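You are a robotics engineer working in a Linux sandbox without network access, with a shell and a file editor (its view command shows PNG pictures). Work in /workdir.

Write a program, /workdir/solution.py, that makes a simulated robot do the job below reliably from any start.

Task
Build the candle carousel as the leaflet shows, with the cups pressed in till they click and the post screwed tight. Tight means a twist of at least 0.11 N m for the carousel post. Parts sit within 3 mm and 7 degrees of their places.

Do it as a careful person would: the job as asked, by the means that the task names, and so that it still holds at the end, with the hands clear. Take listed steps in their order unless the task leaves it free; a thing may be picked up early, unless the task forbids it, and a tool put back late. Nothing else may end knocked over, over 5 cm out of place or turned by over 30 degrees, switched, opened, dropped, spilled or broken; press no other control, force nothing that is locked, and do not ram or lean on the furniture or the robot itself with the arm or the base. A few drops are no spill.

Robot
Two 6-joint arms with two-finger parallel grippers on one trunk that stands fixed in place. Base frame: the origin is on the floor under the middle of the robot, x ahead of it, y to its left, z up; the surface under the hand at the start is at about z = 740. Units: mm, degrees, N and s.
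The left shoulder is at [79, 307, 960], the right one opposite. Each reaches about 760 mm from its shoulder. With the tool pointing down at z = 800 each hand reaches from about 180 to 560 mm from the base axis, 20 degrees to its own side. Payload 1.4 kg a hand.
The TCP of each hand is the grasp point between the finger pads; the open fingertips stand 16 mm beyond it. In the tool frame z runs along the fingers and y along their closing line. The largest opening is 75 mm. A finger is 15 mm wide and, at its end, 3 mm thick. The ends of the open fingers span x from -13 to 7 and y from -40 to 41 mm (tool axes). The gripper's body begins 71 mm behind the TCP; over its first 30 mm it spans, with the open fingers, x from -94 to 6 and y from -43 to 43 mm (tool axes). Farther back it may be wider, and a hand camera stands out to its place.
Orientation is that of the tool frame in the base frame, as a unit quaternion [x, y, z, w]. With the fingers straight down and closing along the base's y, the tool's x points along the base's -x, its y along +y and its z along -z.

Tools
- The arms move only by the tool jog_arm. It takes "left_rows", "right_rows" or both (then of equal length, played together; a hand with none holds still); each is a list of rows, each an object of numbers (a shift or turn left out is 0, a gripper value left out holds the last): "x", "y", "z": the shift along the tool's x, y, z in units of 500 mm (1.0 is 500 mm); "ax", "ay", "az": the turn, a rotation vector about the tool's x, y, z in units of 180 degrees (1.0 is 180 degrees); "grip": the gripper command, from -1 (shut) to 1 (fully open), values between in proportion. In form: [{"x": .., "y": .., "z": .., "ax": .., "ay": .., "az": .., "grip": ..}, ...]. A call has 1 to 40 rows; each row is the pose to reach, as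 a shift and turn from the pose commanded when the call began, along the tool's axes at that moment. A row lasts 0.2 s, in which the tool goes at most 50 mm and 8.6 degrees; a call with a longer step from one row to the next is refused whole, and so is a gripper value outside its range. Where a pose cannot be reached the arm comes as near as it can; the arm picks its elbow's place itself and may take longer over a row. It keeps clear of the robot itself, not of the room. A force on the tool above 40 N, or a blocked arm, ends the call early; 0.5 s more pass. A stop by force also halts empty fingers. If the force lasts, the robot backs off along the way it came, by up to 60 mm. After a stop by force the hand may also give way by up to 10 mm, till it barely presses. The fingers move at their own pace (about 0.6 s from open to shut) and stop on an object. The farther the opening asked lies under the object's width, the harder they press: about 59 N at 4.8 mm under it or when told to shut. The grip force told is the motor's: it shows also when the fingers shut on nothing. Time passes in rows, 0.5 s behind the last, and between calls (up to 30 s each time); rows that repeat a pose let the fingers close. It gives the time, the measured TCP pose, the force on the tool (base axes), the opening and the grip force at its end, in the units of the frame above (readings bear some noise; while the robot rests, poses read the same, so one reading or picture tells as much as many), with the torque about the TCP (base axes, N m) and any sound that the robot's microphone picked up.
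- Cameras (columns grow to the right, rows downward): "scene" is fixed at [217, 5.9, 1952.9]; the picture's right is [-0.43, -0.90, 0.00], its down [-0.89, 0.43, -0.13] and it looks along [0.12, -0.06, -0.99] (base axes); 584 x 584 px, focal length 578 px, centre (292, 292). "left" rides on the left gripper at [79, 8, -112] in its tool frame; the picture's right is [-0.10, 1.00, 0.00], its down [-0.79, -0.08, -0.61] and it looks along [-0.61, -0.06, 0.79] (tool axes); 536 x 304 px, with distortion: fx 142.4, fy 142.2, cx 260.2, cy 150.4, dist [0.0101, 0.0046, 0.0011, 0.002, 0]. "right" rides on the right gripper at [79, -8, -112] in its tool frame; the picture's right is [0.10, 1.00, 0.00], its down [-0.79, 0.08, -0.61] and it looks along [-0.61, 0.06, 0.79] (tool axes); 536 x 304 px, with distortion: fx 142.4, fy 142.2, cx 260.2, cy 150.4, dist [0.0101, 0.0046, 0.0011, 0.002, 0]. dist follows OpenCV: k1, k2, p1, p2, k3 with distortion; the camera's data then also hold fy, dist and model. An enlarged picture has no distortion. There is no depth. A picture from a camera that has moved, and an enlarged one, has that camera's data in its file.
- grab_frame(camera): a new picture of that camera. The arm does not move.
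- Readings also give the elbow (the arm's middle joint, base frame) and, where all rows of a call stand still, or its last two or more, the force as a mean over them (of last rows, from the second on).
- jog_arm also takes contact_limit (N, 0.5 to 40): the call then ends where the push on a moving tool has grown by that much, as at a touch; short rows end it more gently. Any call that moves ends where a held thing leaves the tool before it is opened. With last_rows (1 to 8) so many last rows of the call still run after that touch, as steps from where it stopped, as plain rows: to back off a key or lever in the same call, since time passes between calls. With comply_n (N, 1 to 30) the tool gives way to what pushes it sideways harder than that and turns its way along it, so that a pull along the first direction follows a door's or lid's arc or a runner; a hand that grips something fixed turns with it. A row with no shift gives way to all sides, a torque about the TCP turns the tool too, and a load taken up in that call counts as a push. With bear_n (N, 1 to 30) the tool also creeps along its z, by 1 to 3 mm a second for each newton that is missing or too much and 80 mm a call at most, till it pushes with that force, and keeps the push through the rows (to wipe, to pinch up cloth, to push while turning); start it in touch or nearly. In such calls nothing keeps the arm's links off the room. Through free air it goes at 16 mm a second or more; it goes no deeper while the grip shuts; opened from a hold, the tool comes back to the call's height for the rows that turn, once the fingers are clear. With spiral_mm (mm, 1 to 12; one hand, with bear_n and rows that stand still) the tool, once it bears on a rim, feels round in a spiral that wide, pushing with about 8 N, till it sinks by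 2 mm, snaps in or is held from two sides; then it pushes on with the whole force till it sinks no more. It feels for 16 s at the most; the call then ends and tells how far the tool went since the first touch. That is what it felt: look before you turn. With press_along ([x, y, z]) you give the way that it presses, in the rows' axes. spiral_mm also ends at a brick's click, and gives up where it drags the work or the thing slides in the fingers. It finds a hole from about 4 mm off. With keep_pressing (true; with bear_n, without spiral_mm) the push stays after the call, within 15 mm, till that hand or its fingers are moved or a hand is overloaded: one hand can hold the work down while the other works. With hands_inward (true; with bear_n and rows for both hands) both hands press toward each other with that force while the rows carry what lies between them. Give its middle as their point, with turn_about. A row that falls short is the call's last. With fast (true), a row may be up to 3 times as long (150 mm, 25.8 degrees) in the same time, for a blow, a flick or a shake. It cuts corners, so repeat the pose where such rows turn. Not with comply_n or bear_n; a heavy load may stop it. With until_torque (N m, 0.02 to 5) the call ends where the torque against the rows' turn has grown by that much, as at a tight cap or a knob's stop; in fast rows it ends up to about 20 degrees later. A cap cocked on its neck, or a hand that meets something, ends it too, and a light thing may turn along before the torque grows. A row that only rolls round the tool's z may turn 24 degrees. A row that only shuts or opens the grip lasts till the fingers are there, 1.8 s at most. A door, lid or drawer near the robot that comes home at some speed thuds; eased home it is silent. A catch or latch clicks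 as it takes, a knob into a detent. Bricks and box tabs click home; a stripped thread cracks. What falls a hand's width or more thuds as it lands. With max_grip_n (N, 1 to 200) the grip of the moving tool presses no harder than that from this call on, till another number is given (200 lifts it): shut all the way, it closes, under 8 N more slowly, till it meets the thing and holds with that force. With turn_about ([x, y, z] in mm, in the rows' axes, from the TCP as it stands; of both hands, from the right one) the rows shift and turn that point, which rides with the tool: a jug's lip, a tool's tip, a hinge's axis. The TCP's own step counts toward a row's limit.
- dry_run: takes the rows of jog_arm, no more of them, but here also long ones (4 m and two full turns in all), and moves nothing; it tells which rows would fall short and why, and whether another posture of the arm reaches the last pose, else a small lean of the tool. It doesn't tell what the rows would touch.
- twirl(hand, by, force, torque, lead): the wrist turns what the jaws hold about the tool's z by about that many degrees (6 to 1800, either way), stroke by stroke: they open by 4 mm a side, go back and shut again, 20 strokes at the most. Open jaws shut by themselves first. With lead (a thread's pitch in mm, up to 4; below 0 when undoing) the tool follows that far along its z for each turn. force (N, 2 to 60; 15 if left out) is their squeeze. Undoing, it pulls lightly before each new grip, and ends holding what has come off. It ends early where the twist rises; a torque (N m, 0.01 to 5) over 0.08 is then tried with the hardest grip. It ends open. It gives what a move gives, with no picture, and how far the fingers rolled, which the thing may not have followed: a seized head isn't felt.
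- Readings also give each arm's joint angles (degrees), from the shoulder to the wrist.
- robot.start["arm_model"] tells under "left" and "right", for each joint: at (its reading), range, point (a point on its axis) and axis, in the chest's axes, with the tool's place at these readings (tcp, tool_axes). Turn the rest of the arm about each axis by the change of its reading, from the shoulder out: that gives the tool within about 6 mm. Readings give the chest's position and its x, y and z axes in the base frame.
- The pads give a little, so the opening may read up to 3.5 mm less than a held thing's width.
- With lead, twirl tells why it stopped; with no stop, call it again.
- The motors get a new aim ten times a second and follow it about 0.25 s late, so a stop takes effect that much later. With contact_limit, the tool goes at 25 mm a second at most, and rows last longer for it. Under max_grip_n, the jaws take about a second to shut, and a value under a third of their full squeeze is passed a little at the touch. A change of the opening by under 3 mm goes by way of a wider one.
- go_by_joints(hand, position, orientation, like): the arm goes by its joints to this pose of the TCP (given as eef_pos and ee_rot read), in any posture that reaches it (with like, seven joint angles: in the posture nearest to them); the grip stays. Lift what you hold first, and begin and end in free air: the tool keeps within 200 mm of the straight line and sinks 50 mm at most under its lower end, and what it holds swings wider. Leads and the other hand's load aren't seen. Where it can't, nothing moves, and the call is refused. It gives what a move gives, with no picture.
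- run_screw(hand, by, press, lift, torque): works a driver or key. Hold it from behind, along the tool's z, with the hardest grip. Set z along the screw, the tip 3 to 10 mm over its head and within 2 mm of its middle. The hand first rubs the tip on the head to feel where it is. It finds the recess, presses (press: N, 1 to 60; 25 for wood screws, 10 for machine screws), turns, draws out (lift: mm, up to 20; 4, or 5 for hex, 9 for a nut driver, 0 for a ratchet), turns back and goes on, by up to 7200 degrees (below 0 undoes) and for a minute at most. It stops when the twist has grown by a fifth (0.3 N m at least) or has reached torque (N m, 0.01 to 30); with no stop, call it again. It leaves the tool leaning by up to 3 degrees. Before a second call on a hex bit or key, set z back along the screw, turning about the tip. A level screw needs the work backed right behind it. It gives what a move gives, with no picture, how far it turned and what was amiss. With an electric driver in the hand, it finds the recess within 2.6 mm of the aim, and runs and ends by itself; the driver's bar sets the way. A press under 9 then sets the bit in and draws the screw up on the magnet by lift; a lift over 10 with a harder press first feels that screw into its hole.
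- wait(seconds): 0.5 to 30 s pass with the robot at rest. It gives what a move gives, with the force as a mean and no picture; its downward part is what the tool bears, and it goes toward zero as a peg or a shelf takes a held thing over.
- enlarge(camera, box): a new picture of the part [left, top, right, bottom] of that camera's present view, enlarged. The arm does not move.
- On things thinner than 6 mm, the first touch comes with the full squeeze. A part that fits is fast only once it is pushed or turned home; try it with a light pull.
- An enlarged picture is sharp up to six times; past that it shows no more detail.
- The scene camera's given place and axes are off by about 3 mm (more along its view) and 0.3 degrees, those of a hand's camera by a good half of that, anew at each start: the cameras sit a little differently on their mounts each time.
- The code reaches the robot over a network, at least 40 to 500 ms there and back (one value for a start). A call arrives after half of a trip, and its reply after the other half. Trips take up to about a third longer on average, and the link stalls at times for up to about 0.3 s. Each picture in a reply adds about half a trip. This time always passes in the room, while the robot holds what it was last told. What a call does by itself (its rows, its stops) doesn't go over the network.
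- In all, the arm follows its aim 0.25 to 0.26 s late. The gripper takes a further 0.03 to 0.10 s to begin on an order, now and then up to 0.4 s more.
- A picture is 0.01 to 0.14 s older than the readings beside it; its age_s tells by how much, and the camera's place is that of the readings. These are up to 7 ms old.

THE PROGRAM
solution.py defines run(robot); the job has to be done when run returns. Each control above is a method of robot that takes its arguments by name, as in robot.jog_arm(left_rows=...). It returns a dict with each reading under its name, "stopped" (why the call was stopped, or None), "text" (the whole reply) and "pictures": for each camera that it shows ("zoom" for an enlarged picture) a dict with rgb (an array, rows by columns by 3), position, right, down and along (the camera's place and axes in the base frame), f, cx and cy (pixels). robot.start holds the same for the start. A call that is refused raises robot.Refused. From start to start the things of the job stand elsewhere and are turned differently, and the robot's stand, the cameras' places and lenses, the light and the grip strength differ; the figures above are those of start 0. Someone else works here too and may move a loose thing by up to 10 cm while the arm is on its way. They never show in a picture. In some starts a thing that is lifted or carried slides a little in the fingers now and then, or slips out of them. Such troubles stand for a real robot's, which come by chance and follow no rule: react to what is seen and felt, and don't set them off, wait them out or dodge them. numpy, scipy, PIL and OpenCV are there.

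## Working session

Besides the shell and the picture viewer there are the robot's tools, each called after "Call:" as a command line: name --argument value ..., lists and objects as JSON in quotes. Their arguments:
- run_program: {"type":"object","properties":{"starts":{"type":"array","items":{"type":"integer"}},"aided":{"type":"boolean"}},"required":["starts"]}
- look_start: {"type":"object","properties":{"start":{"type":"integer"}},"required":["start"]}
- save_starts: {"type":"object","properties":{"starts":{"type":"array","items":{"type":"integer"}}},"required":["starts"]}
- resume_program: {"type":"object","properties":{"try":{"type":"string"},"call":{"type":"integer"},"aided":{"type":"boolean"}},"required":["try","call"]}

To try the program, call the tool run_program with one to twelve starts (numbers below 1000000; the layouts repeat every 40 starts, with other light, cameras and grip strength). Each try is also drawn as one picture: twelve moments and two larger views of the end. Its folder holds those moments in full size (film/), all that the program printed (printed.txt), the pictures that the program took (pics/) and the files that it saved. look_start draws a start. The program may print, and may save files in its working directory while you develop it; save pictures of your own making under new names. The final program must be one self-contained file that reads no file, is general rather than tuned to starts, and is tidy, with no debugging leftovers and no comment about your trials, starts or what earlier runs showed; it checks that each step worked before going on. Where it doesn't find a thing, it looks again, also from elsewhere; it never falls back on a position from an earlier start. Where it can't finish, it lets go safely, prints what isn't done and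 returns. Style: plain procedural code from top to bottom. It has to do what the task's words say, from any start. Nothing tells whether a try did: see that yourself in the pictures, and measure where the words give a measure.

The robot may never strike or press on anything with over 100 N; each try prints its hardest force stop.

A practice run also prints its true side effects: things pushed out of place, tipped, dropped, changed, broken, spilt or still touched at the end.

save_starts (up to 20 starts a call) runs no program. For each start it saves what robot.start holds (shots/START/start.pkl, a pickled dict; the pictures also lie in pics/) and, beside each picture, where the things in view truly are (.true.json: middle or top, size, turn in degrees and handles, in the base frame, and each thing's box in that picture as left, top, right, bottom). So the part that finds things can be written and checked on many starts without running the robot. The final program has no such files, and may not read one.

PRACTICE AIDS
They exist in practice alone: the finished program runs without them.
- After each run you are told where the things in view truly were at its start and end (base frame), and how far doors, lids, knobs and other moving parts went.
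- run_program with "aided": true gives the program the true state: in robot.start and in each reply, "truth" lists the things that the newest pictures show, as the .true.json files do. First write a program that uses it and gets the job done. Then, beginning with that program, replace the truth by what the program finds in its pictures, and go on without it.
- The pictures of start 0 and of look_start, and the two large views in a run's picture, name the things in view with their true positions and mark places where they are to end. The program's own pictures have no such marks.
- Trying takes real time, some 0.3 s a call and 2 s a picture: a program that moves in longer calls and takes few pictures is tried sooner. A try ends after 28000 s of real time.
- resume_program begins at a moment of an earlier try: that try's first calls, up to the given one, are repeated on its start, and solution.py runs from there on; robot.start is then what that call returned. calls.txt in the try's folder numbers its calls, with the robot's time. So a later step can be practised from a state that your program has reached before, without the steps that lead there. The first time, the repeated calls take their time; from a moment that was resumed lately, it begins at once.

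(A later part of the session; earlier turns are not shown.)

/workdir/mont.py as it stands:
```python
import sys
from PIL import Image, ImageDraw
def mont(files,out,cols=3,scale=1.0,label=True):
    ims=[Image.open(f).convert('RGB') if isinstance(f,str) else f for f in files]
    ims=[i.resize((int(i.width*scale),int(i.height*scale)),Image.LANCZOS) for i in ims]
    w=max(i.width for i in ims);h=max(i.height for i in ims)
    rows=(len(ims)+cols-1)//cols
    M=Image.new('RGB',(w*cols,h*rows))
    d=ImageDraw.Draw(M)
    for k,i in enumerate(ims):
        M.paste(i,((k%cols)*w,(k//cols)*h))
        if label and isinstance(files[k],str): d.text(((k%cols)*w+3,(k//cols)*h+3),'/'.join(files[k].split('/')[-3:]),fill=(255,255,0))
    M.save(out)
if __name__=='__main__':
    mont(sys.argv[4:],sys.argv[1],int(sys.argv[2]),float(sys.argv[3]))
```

Call:
run_program --starts '[15,3,8,2,14]' --aided true

```text
start 15: the program ran to its end; ended at 15 s after 20 calls; force stops 0; side effects: none; picture: runs/005_start15/film.png
truly, at the start (base frame, mm): carousel base middle [405.0, -68.0, 756.0], turned 7.0 degrees; small red candle middle [325.0, 257.0, 788.0], turned -80.0 degrees; small red candle middle [332.0, 218.0, 788.0], turned -80.0 degrees; small red candle middle [339.0, 179.0, 788.0], turned -80.0 degrees; small red candle middle [347.0, 139.0, 788.0], turned -80.0 degrees; rotor hub middle [209.0, -241.0, 762.0], turned -24.0 degrees; rotor vane middle [227.0, -411.0, 750.0], turned 144.0 degrees; rotor vane middle [509.0, -376.0, 750.0], turned -67.0 degrees; rotor vane middle [364.0, -235.0, 750.0], turned 48.0 degrees; rotor vane middle [343.0, -582.0, 750.0], turned -5.0 degrees; rotor vane middle [251.0, -488.0, 750.0], turned -171.0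 degrees; rotor vane middle [500.0, -494.0, 750.0], turned -64.0 degrees; candle cup middle [174.0, 369.0, 754.0], turned 0.0 degrees; candle cup middle [223.0, 285.0, 754.0], turned 85.0 degrees; candle cup middle [241.0, 156.0, 754.0], turned 77.0 degrees; candle cup middle [190.0, 3.0, 754.0], turned 92.0 degrees
truly, at the end (base frame, mm): carousel base middle [405.0, -68.0, 756.0], turned 7.0 degrees; small red candle middle [325.0, 257.0, 788.0], turned -80.0 degrees; small red candle middle [332.0, 218.0, 788.0], turned -80.0 degrees; small red candle middle [339.0, 179.0, 788.0], turned -80.0 degrees; small red candle middle [347.0, 139.0, 788.0], turned -80.0 degrees; rotor hub middle [209.0, -241.0, 762.0], turned -24.0 degrees; rotor vane middle [227.0, -411.0, 750.0], turned 144.0 degrees; rotor vane middle [509.0, -376.0, 750.0], turned -67.0 degrees; rotor vane middle [364.0, -235.0, 750.0], turned 48.0 degrees; rotor vane middle [343.0, -582.0, 750.0], turned -5.0 degrees; rotor vane middle [251.0, -488.0, 750.0], turned -171.0 degrees; rotor vane middle [500.0, -494.0, 750.0], turned -64.0 degrees; candle cup middle [174.0, 369.0, 754.0], turned 0.0 degrees; candle cup middle [223.0, 285.0, 754.0], turned 85.0 degrees; candle cup middle [241.0, 156.0, 754.0], turned 77.0 degrees; candle cup middle [190.0, 3.0, 754.0], turned 92.0 degrees

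start 3: the program ran to its end; ended at 12 s after 20 calls; force stops 0; side effects: none; picture: runs/005_start3/film.png
truly, at the start (base frame, mm): carousel base middle [496.0, -19.0, 756.0], turned 11.0 degrees; small red candle middle [538.0, 381.0, 788.0], turned -68.0 degrees; small red candle middle [553.0, 344.0, 788.0], turned -68.0 degrees; small red candle middle [568.0, 306.0, 788.0], turned -68.0 degrees; small red candle middle [583.0, 269.0, 788.0], turned -68.0 degrees; rotor hub middle [356.0, -396.0, 762.0], turned 51.0 degrees; rotor vane middle [591.0, -444.0, 750.0], turned -128.0 degrees; rotor vane middle [298.0, -12.0, 750.0], turned 153.0 degrees; rotor vane middle [584.0, -343.0, 750.0], turned -176.0 degrees; rotor vane middle [322.0, -94.0, 750.0], turned 60.0 degrees; rotor vane middle [315.0, -188.0, 750.0], turned -3.0 degrees; rotor vane middle [530.0, -198.0, 750.0], turned 106.0 degrees; candle cup middle [439.0, 164.0, 754.0], turned -5.0 degrees; candle cup middle [431.0, 322.0, 754.0], turned -162.0 degrees; candle cup middle [317.0, 260.0, 754.0], turned -91.0 degrees; candle cup middle [401.0, 428.0, 754.0], turned 31.0 degrees
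truly, at the end (base frame, mm): carousel base middle [496.0, -19.0, 756.0], turned 11.0 degrees; small red candle middle [538.0, 381.0, 788.0], turned -68.0 degrees; small red candle middle [553.0, 344.0, 788.0], turned -68.0 degrees; small red candle middle [568.0, 306.0, 788.0], turned -68.0 degrees; small red candle middle [583.0, 269.0, 788.0], turned -68.0 degrees; rotor hub middle [356.0, -396.0, 762.0], turned 51.0 degrees; rotor vane middle [591.0, -444.0, 750.0], turned -128.0 degrees; rotor vane middle [298.0, -12.0, 750.0], turned 153.0 degrees; rotor vane middle [584.0, -343.0, 750.0], turned -176.0 degrees; rotor vane middle [322.0, -94.0, 750.0], turned 60.0 degrees; rotor vane middle [315.0, -188.0, 750.0], turned -3.0 degrees; rotor vane middle [530.0, -198.0, 750.0], turned 106.0 degrees; candle cup middle [439.0, 164.0, 754.0], turned -5.0 degrees; candle cup middle [431.0, 322.0, 754.0], turned -162.0 degrees; candle cup middle [317.0, 260.0, 754.0], turned -91.0 degrees; candle cup middle [401.0, 428.0, 754.0], turned 31.0 degrees

start 8: the program ran to its end; ended at 13 s after 20 calls; force stops 0; side effects: none; picture: runs/005_start8/film.png
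truly, at the start (base frame, mm): carousel base middle [448.0, -1.0, 756.0], turned -89.0 degrees; small red candle middle [488.0, 333.0, 788.0], turned -92.0 degrees; small red candle middle [486.0, 293.0, 788.0], turned -92.0 degrees; small red candle middle [484.0, 253.0, 788.0], turned -92.0 degrees; small red candle middle [482.0, 213.0, 788.0], turned -92.0 degrees; rotor hub middle [269.0, -196.0, 762.0], turned 163.0 degrees; rotor vane middle [352.0, -408.0, 750.0], turned -64.0 degrees; rotor vane middle [440.0, -196.0, 763.0], turned -160.0 degrees; rotor vane middle [563.0, -145.0, 750.0], turned -43.0 degrees; rotor vane middle [539.0, -334.0, 750.0], turned -127.0 degrees; rotor vane middle [551.0, -410.0, 750.0], turned -4.0 degrees; rotor vane middle [280.0, -77.0, 750.0], turned 67.0 degrees; candle cup middle [388.0, 279.0, 754.0], turned -83.0 degrees; candle cup middle [376.0, 140.0, 754.0], turned 111.0 degrees; candle cup middle [429.0, 482.0, 754.0], turned 28.0 degrees; candle cup middle [576.0, 258.0, 754.0], turned 88.0 degrees
truly, at the end (base frame, mm): carousel base middle [448.0, -1.0, 756.0], turned -89.0 degrees; small red candle middle [488.0, 333.0, 788.0], turned -92.0 degrees; small red candle middle [486.0, 293.0, 788.0], turned -92.0 degrees; small red candle middle [484.0, 253.0, 788.0], turned -92.0 degrees; small red candle middle [482.0, 213.0, 788.0], turned -92.0 degrees; rotor hub middle [269.0, -196.0, 762.0], turned 163.0 degrees; rotor vane middle [352.0, -408.0, 750.0], turned -64.0 degrees; rotor vane middle [440.0, -196.0, 763.0], turned -160.0 degrees; rotor vane middle [563.0, -145.0, 750.0], turned -43.0 degrees; rotor vane middle [539.0, -334.0, 750.0], turned -127.0 degrees; rotor vane middle [551.0, -410.0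, 750.0], turned -4.0 degrees; rotor vane middle [280.0, -77.0, 750.0], turned 67.0 degrees; candle cup middle [388.0, 279.0, 754.0], turned -83.0 degrees; candle cup middle [376.0, 140.0, 754.0], turned 111.0 degrees; candle cup middle [429.0, 482.0, 754.0], turned 28.0 degrees; candle cup middle [576.0, 258.0, 754.0], turned 88.0 degrees

start 2: the program ran to its end; ended at 16 s after 20 calls; force stops 0; side effects: none; picture: runs/005_start2/film.png
truly, at the start (base frame, mm): carousel base middle [533.0, -10.0, 756.0], turned 138.0 degrees; small red candle middle [570.0, 358.0, 788.0], turned -88.0 degrees; small red candle middle [571.0, 318.0, 788.0], turned -88.0 degrees; small red candle middle [573.0, 278.0, 788.0], turned -88.0 degrees; small red candle middle [574.0, 238.0, 788.0], turned -88.0 degrees; rotor hub middle [382.0, -216.0, 762.0], turned -94.0 degrees; rotor vane middle [612.0, -206.0, 750.0], turned 78.0 degrees; rotor vane middle [590.0, -409.0, 750.0], turned 87.0 degrees; rotor vane middle [362.0, -114.0, 750.0], turned -98.0 degrees; rotor vane middle [572.0, -328.0, 770.0], turned 6.0 degrees; rotor vane middle [427.0, -419.0, 750.0], turned 139.0 degrees; rotor vane middle [468.0, -305.0, 750.0], turned 76.0 degrees; candle cup middle [370.0, 196.0, 754.0], turned 149.0 degrees; candle cup middle [336.0, 302.0, 754.0], turned -107.0 degrees; candle cup middle [483.0, 331.0, 754.0], turned 146.0 degrees; candle cup middle [342.0, 407.0, 754.0], turned -126.0 degrees
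truly, at the end (base frame, mm): carousel base middle [533.0, -10.0, 756.0], turned 138.0 degrees; small red candle middle [570.0, 358.0, 788.0], turned -88.0 degrees; small red candle middle [571.0, 318.0, 788.0], turned -88.0 degrees; small red candle middle [573.0, 278.0, 788.0], turned -88.0 degrees; small red candle middle [574.0, 238.0, 788.0], turned -88.0 degrees; rotor hub middle [382.0, -216.0, 762.0], turned -94.0 degrees; rotor vane middle [612.0, -206.0, 750.0], turned 78.0 degrees; rotor vane middle [590.0, -409.0, 750.0], turned 87.0 degrees; rotor vane middle [362.0, -114.0, 750.0], turned -98.0 degrees; rotor vane middle [572.0, -328.0, 770.0], turned 6.0 degrees; rotor vane middle [427.0, -419.0, 750.0], turned 139.0 degrees; rotor vane middle [468.0, -305.0, 750.0], turned 76.0 degrees; candle cup middle [370.0, 196.0, 754.0], turned 149.0 degrees; candle cup middle [336.0, 302.0, 754.0], turned -107.0 degrees; candle cup middle [483.0, 331.0, 754.0], turned 146.0 degrees; candle cup middle [342.0, 407.0, 754.0], turned -126.0 degrees

start 14: the program ran to its end; ended at 10 s after 20 calls; force stops 0; side effects: none; picture: runs/005_start14/film.png
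truly, at the start (base frame, mm): carousel base middle [414.0, 33.0, 756.0], turned -74.0 degrees; small red candle middle [562.0, 373.0, 788.0], turned -96.0 degrees; small red candle middle [557.0, 334.0, 788.0], turned -96.0 degrees; small red candle middle [553.0, 294.0, 788.0], turned -96.0 degrees; small red candle middle [549.0, 254.0, 788.0], turned -96.0 degrees; rotor hub middle [372.0, -218.0, 762.0], turned 162.0 degrees; rotor vane middle [613.0, -212.0, 751.0], turned 119.0 degrees; rotor vane middle [394.0, -417.0, 750.0], turned -169.0 degrees; rotor vane middle [623.0, -67.0, 750.0], turned -35.0 degrees; rotor vane middle [637.0, -418.0, 750.0], turned -95.0 degrees; rotor vane middle [420.0, -334.0, 750.0], turned -33.0 degrees; rotor vane middle [485.0, -456.0, 750.0], turned -98.0 degrees; candle cup middle [362.0, 345.0, 754.0], turned -110.0 degrees; candle cup middle [384.0, 226.0, 754.0], turned -111.0 degrees; candle cup middle [725.0, 259.0, 754.0], turned 122.0 degrees; candle cup middle [450.0, 434.0, 754.0], turned 74.0 degrees
truly, at the end (base frame, mm): carousel base middle [414.0, 33.0, 756.0], turned -74.0 degrees; small red candle middle [562.0, 373.0, 788.0], turned -96.0 degrees; small red candle middle [557.0, 334.0, 788.0], turned -96.0 degrees; small red candle middle [553.0, 294.0, 788.0], turned -96.0 degrees; small red candle middle [549.0, 254.0, 788.0], turned -96.0 degrees; rotor hub middle [372.0, -218.0, 762.0], turned 162.0 degrees; rotor vane middle [613.0, -212.0, 751.0], turned 119.0 degrees; rotor vane middle [394.0, -417.0, 750.0], turned -169.0 degrees; rotor vane middle [623.0, -67.0, 750.0], turned -35.0 degrees; rotor vane middle [637.0, -418.0, 750.0], turned -95.0 degrees; rotor vane middle [420.0, -334.0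, 750.0], turned -33.0 degrees; rotor vane middle [485.0, -456.0, 750.0], turned -98.0 degrees; candle cup middle [362.0, 345.0, 754.0], turned -110.0 degrees; candle cup middle [384.0, 226.0, 754.0], turned -111.0 degrees; candle cup middle [725.0, 259.0, 754.0], turned 122.0 degrees; candle cup middle [450.0, 434.0, 754.0], turned 74.0 degrees
```

```bash
cd /workdir; python3 - <<'EOF'
import pickle
from PIL import Image
from mont import mont
for s in [15,3,8,2,14]:
    L=pickle.load(open(f'runs/005_start{s}/log.pkl','rb'))['log']
    print(s,[(i,l['tag'][-4:],round(l['f'])) for i,l in enumerate(L)])
L=pickle.load(open(f'runs/005_start15/log.pkl','rb'))['log']
mont([Image.fromarray(l['rgb']) for l in L[1:13]],'v/a.png',4,0.8)
EOF
```

```text
15 [(0, 'all', 770), (1, 'post', 3286), (2, 'post', 7017), (3, 'post', 7447), (4, 'base', 3176), (5, ' hub', 5368), (6, 'vane', 5182), (7, 'vane', 5934), (8, 'vane', 6291), (9, 'vane', 4623), (10, 'vane', 4873), (11, 'vane', 5361), (12, ' cup', 12323), (13, ' cup', 12323), (14, ' cup', 12323), (15, ' cup', 12323)]
3 [(0, 'all', 721), (1, 'post', 3442), (2, 'post', 7339), (3, 'post', 7786), (4, 'base', 3046), (5, ' hub', 4416), (6, 'vane', 5207), (7, 'vane', 6461), (8, 'vane', 5639), (9, 'vane', 6150), (10, 'vane', 5724), (11, 'vane', 6159), (12, ' cup', 11541), (13, ' cup', 11541), (14, ' cup', 11541), (15, ' cup', 11541)]
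8 [(0, 'all', 538), (1, 'post', 3067), (2, 'post', 6577), (3, 'post', 6940), (4, 'base', 2845), (5, ' hub', 4498), (6, 'vane', 4272), (7, 'vane', 5468), (8, 'vane', 6117), (9, 'vane', 5188), (10, 'vane', 4882), (11, 'vane', 5545), (12, ' cup', 8614), (13, ' cup', 8614), (14, ' cup', 8614), (15, ' cup', 8614)]
2 [(0, 'all', 642), (1, 'post', 3889), (2, 'post', 8167), (3, 'post', 8841), (4, 'base', 4070), (5, ' hub', 7976), (6, 'vane', 9210), (7, 'vane', 9054), (8, 'vane', 8883), (9, 'vane', 8946), (10, 'vane', 8800), (11, 'vane', 8925), (12, ' cup', 10270), (13, ' cup', 10270), (14, ' cup', 10270), (15, ' cup', 10270)]
14 [(0, 'all', 802), (1, 'post', 5183), (2, 'post', 11076), (3, 'post', 11684), (4, 'base', 5093), (5, ' hub', 9581), (6, 'vane', 11050), (7, 'vane', 9990), (8, 'vane', 11512), (9, 'vane', 10412), (10, 'vane', 10297), (11, 'vane', 10033), (12, ' cup', 12836), (13, ' cup', 12836), (14, ' cup', 12836), (15, ' cup', 12836)]
```

View /workdir/v/a.png

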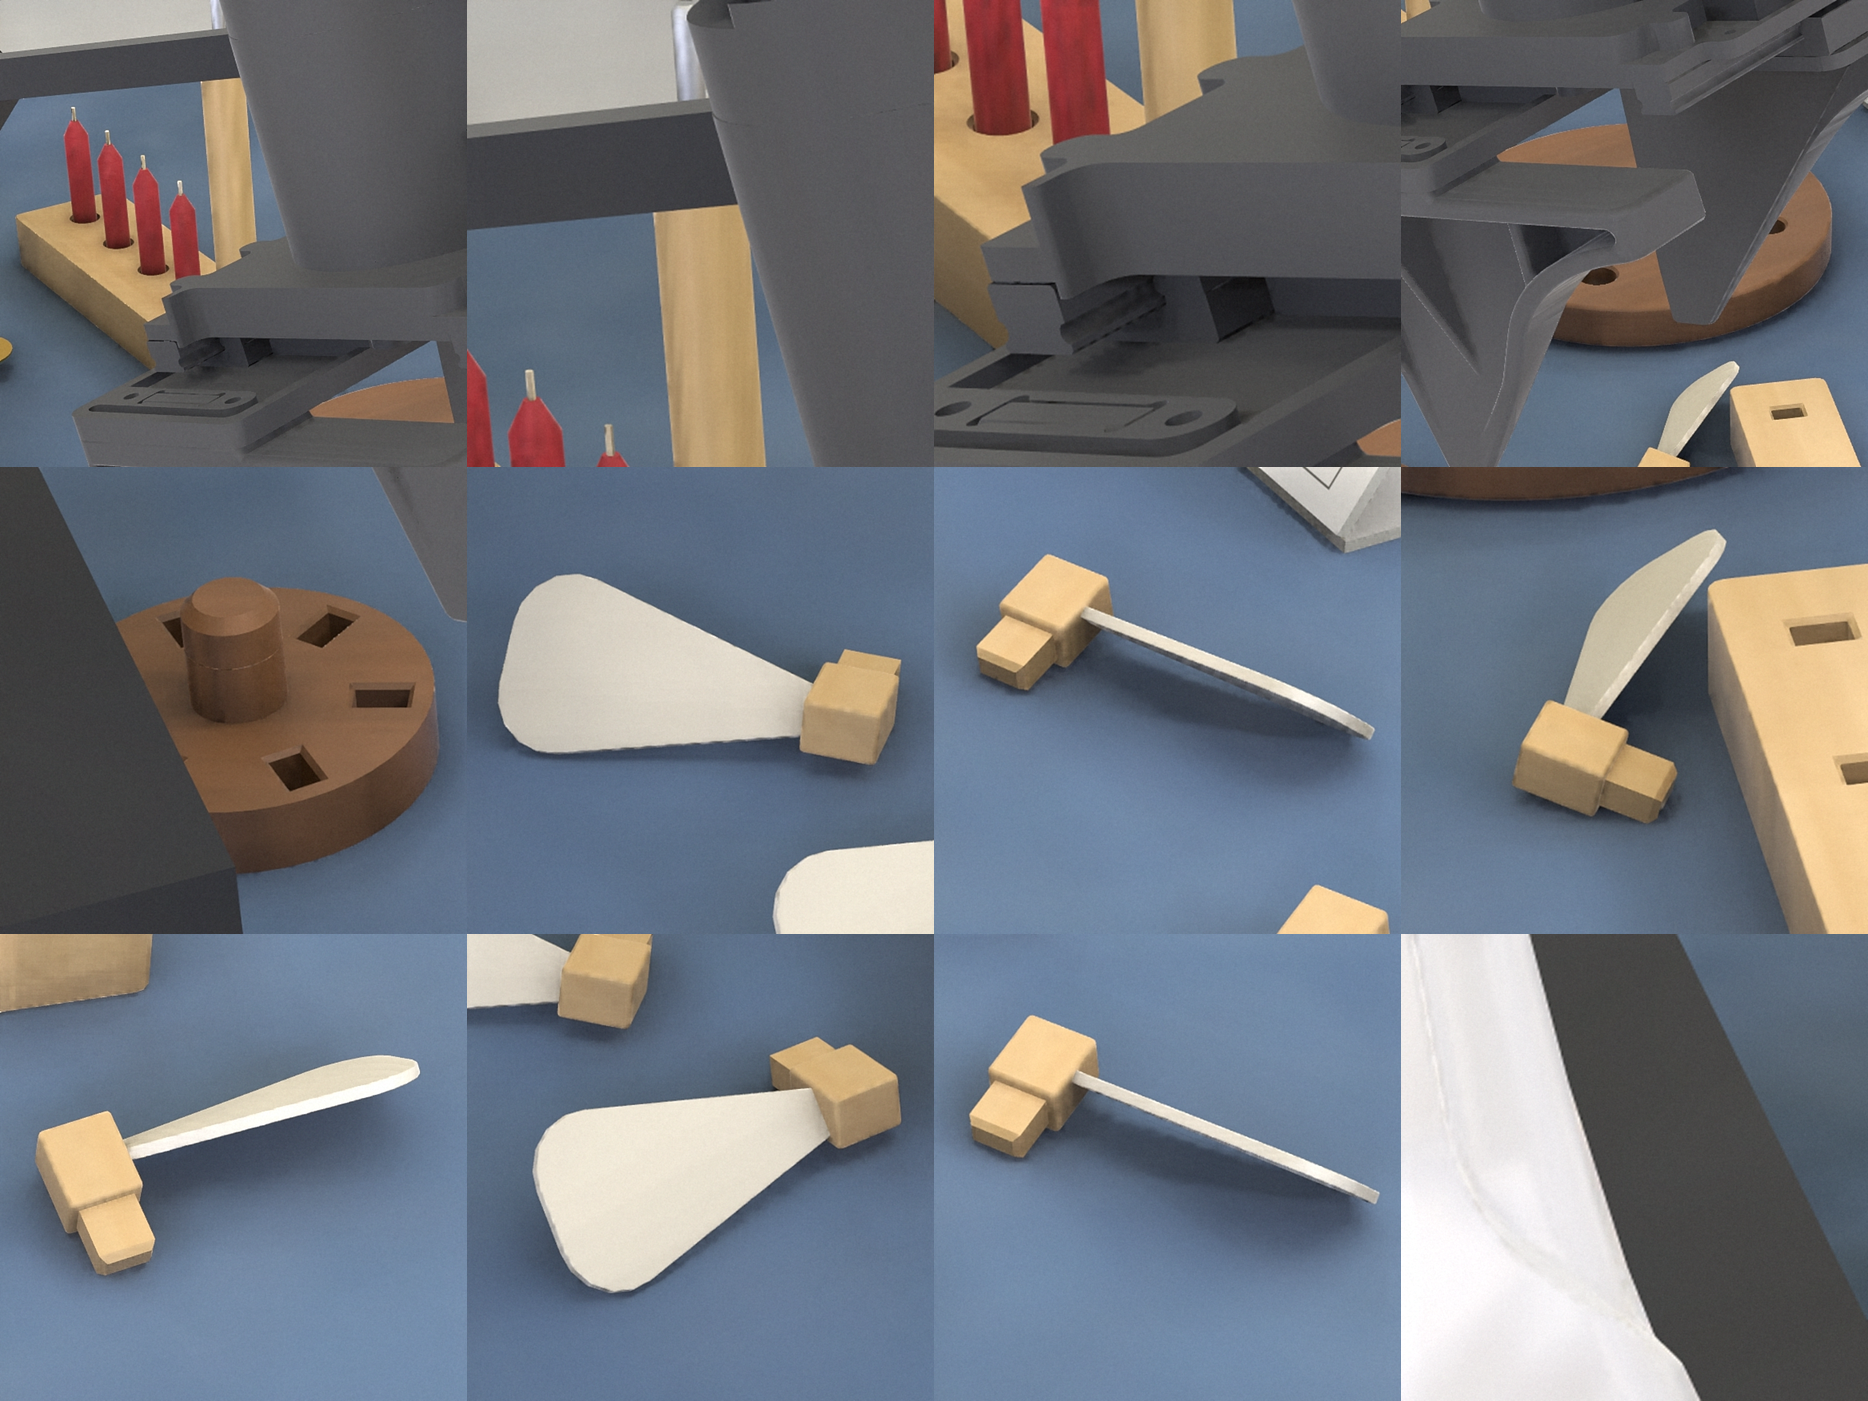

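```bash
cd /workdir; python3 - <<'EOF'
import pickle
from PIL import Image
from mont import mont
g=lambda s,i:Image.fromarray(pickle.load(open(f'runs/005_start{s}/log.pkl','rb'))['log'][i]['rgb'])
mont([g(3,1),g(8,1),g(8,2),g(8,3),g(3,12),g(8,12),g(2,5),g(3,5),g(2,9),g(8,7),g(14,6),g(3,4)],'v/a.png',4,0.8)
EOF
```

```text
(no output)
```

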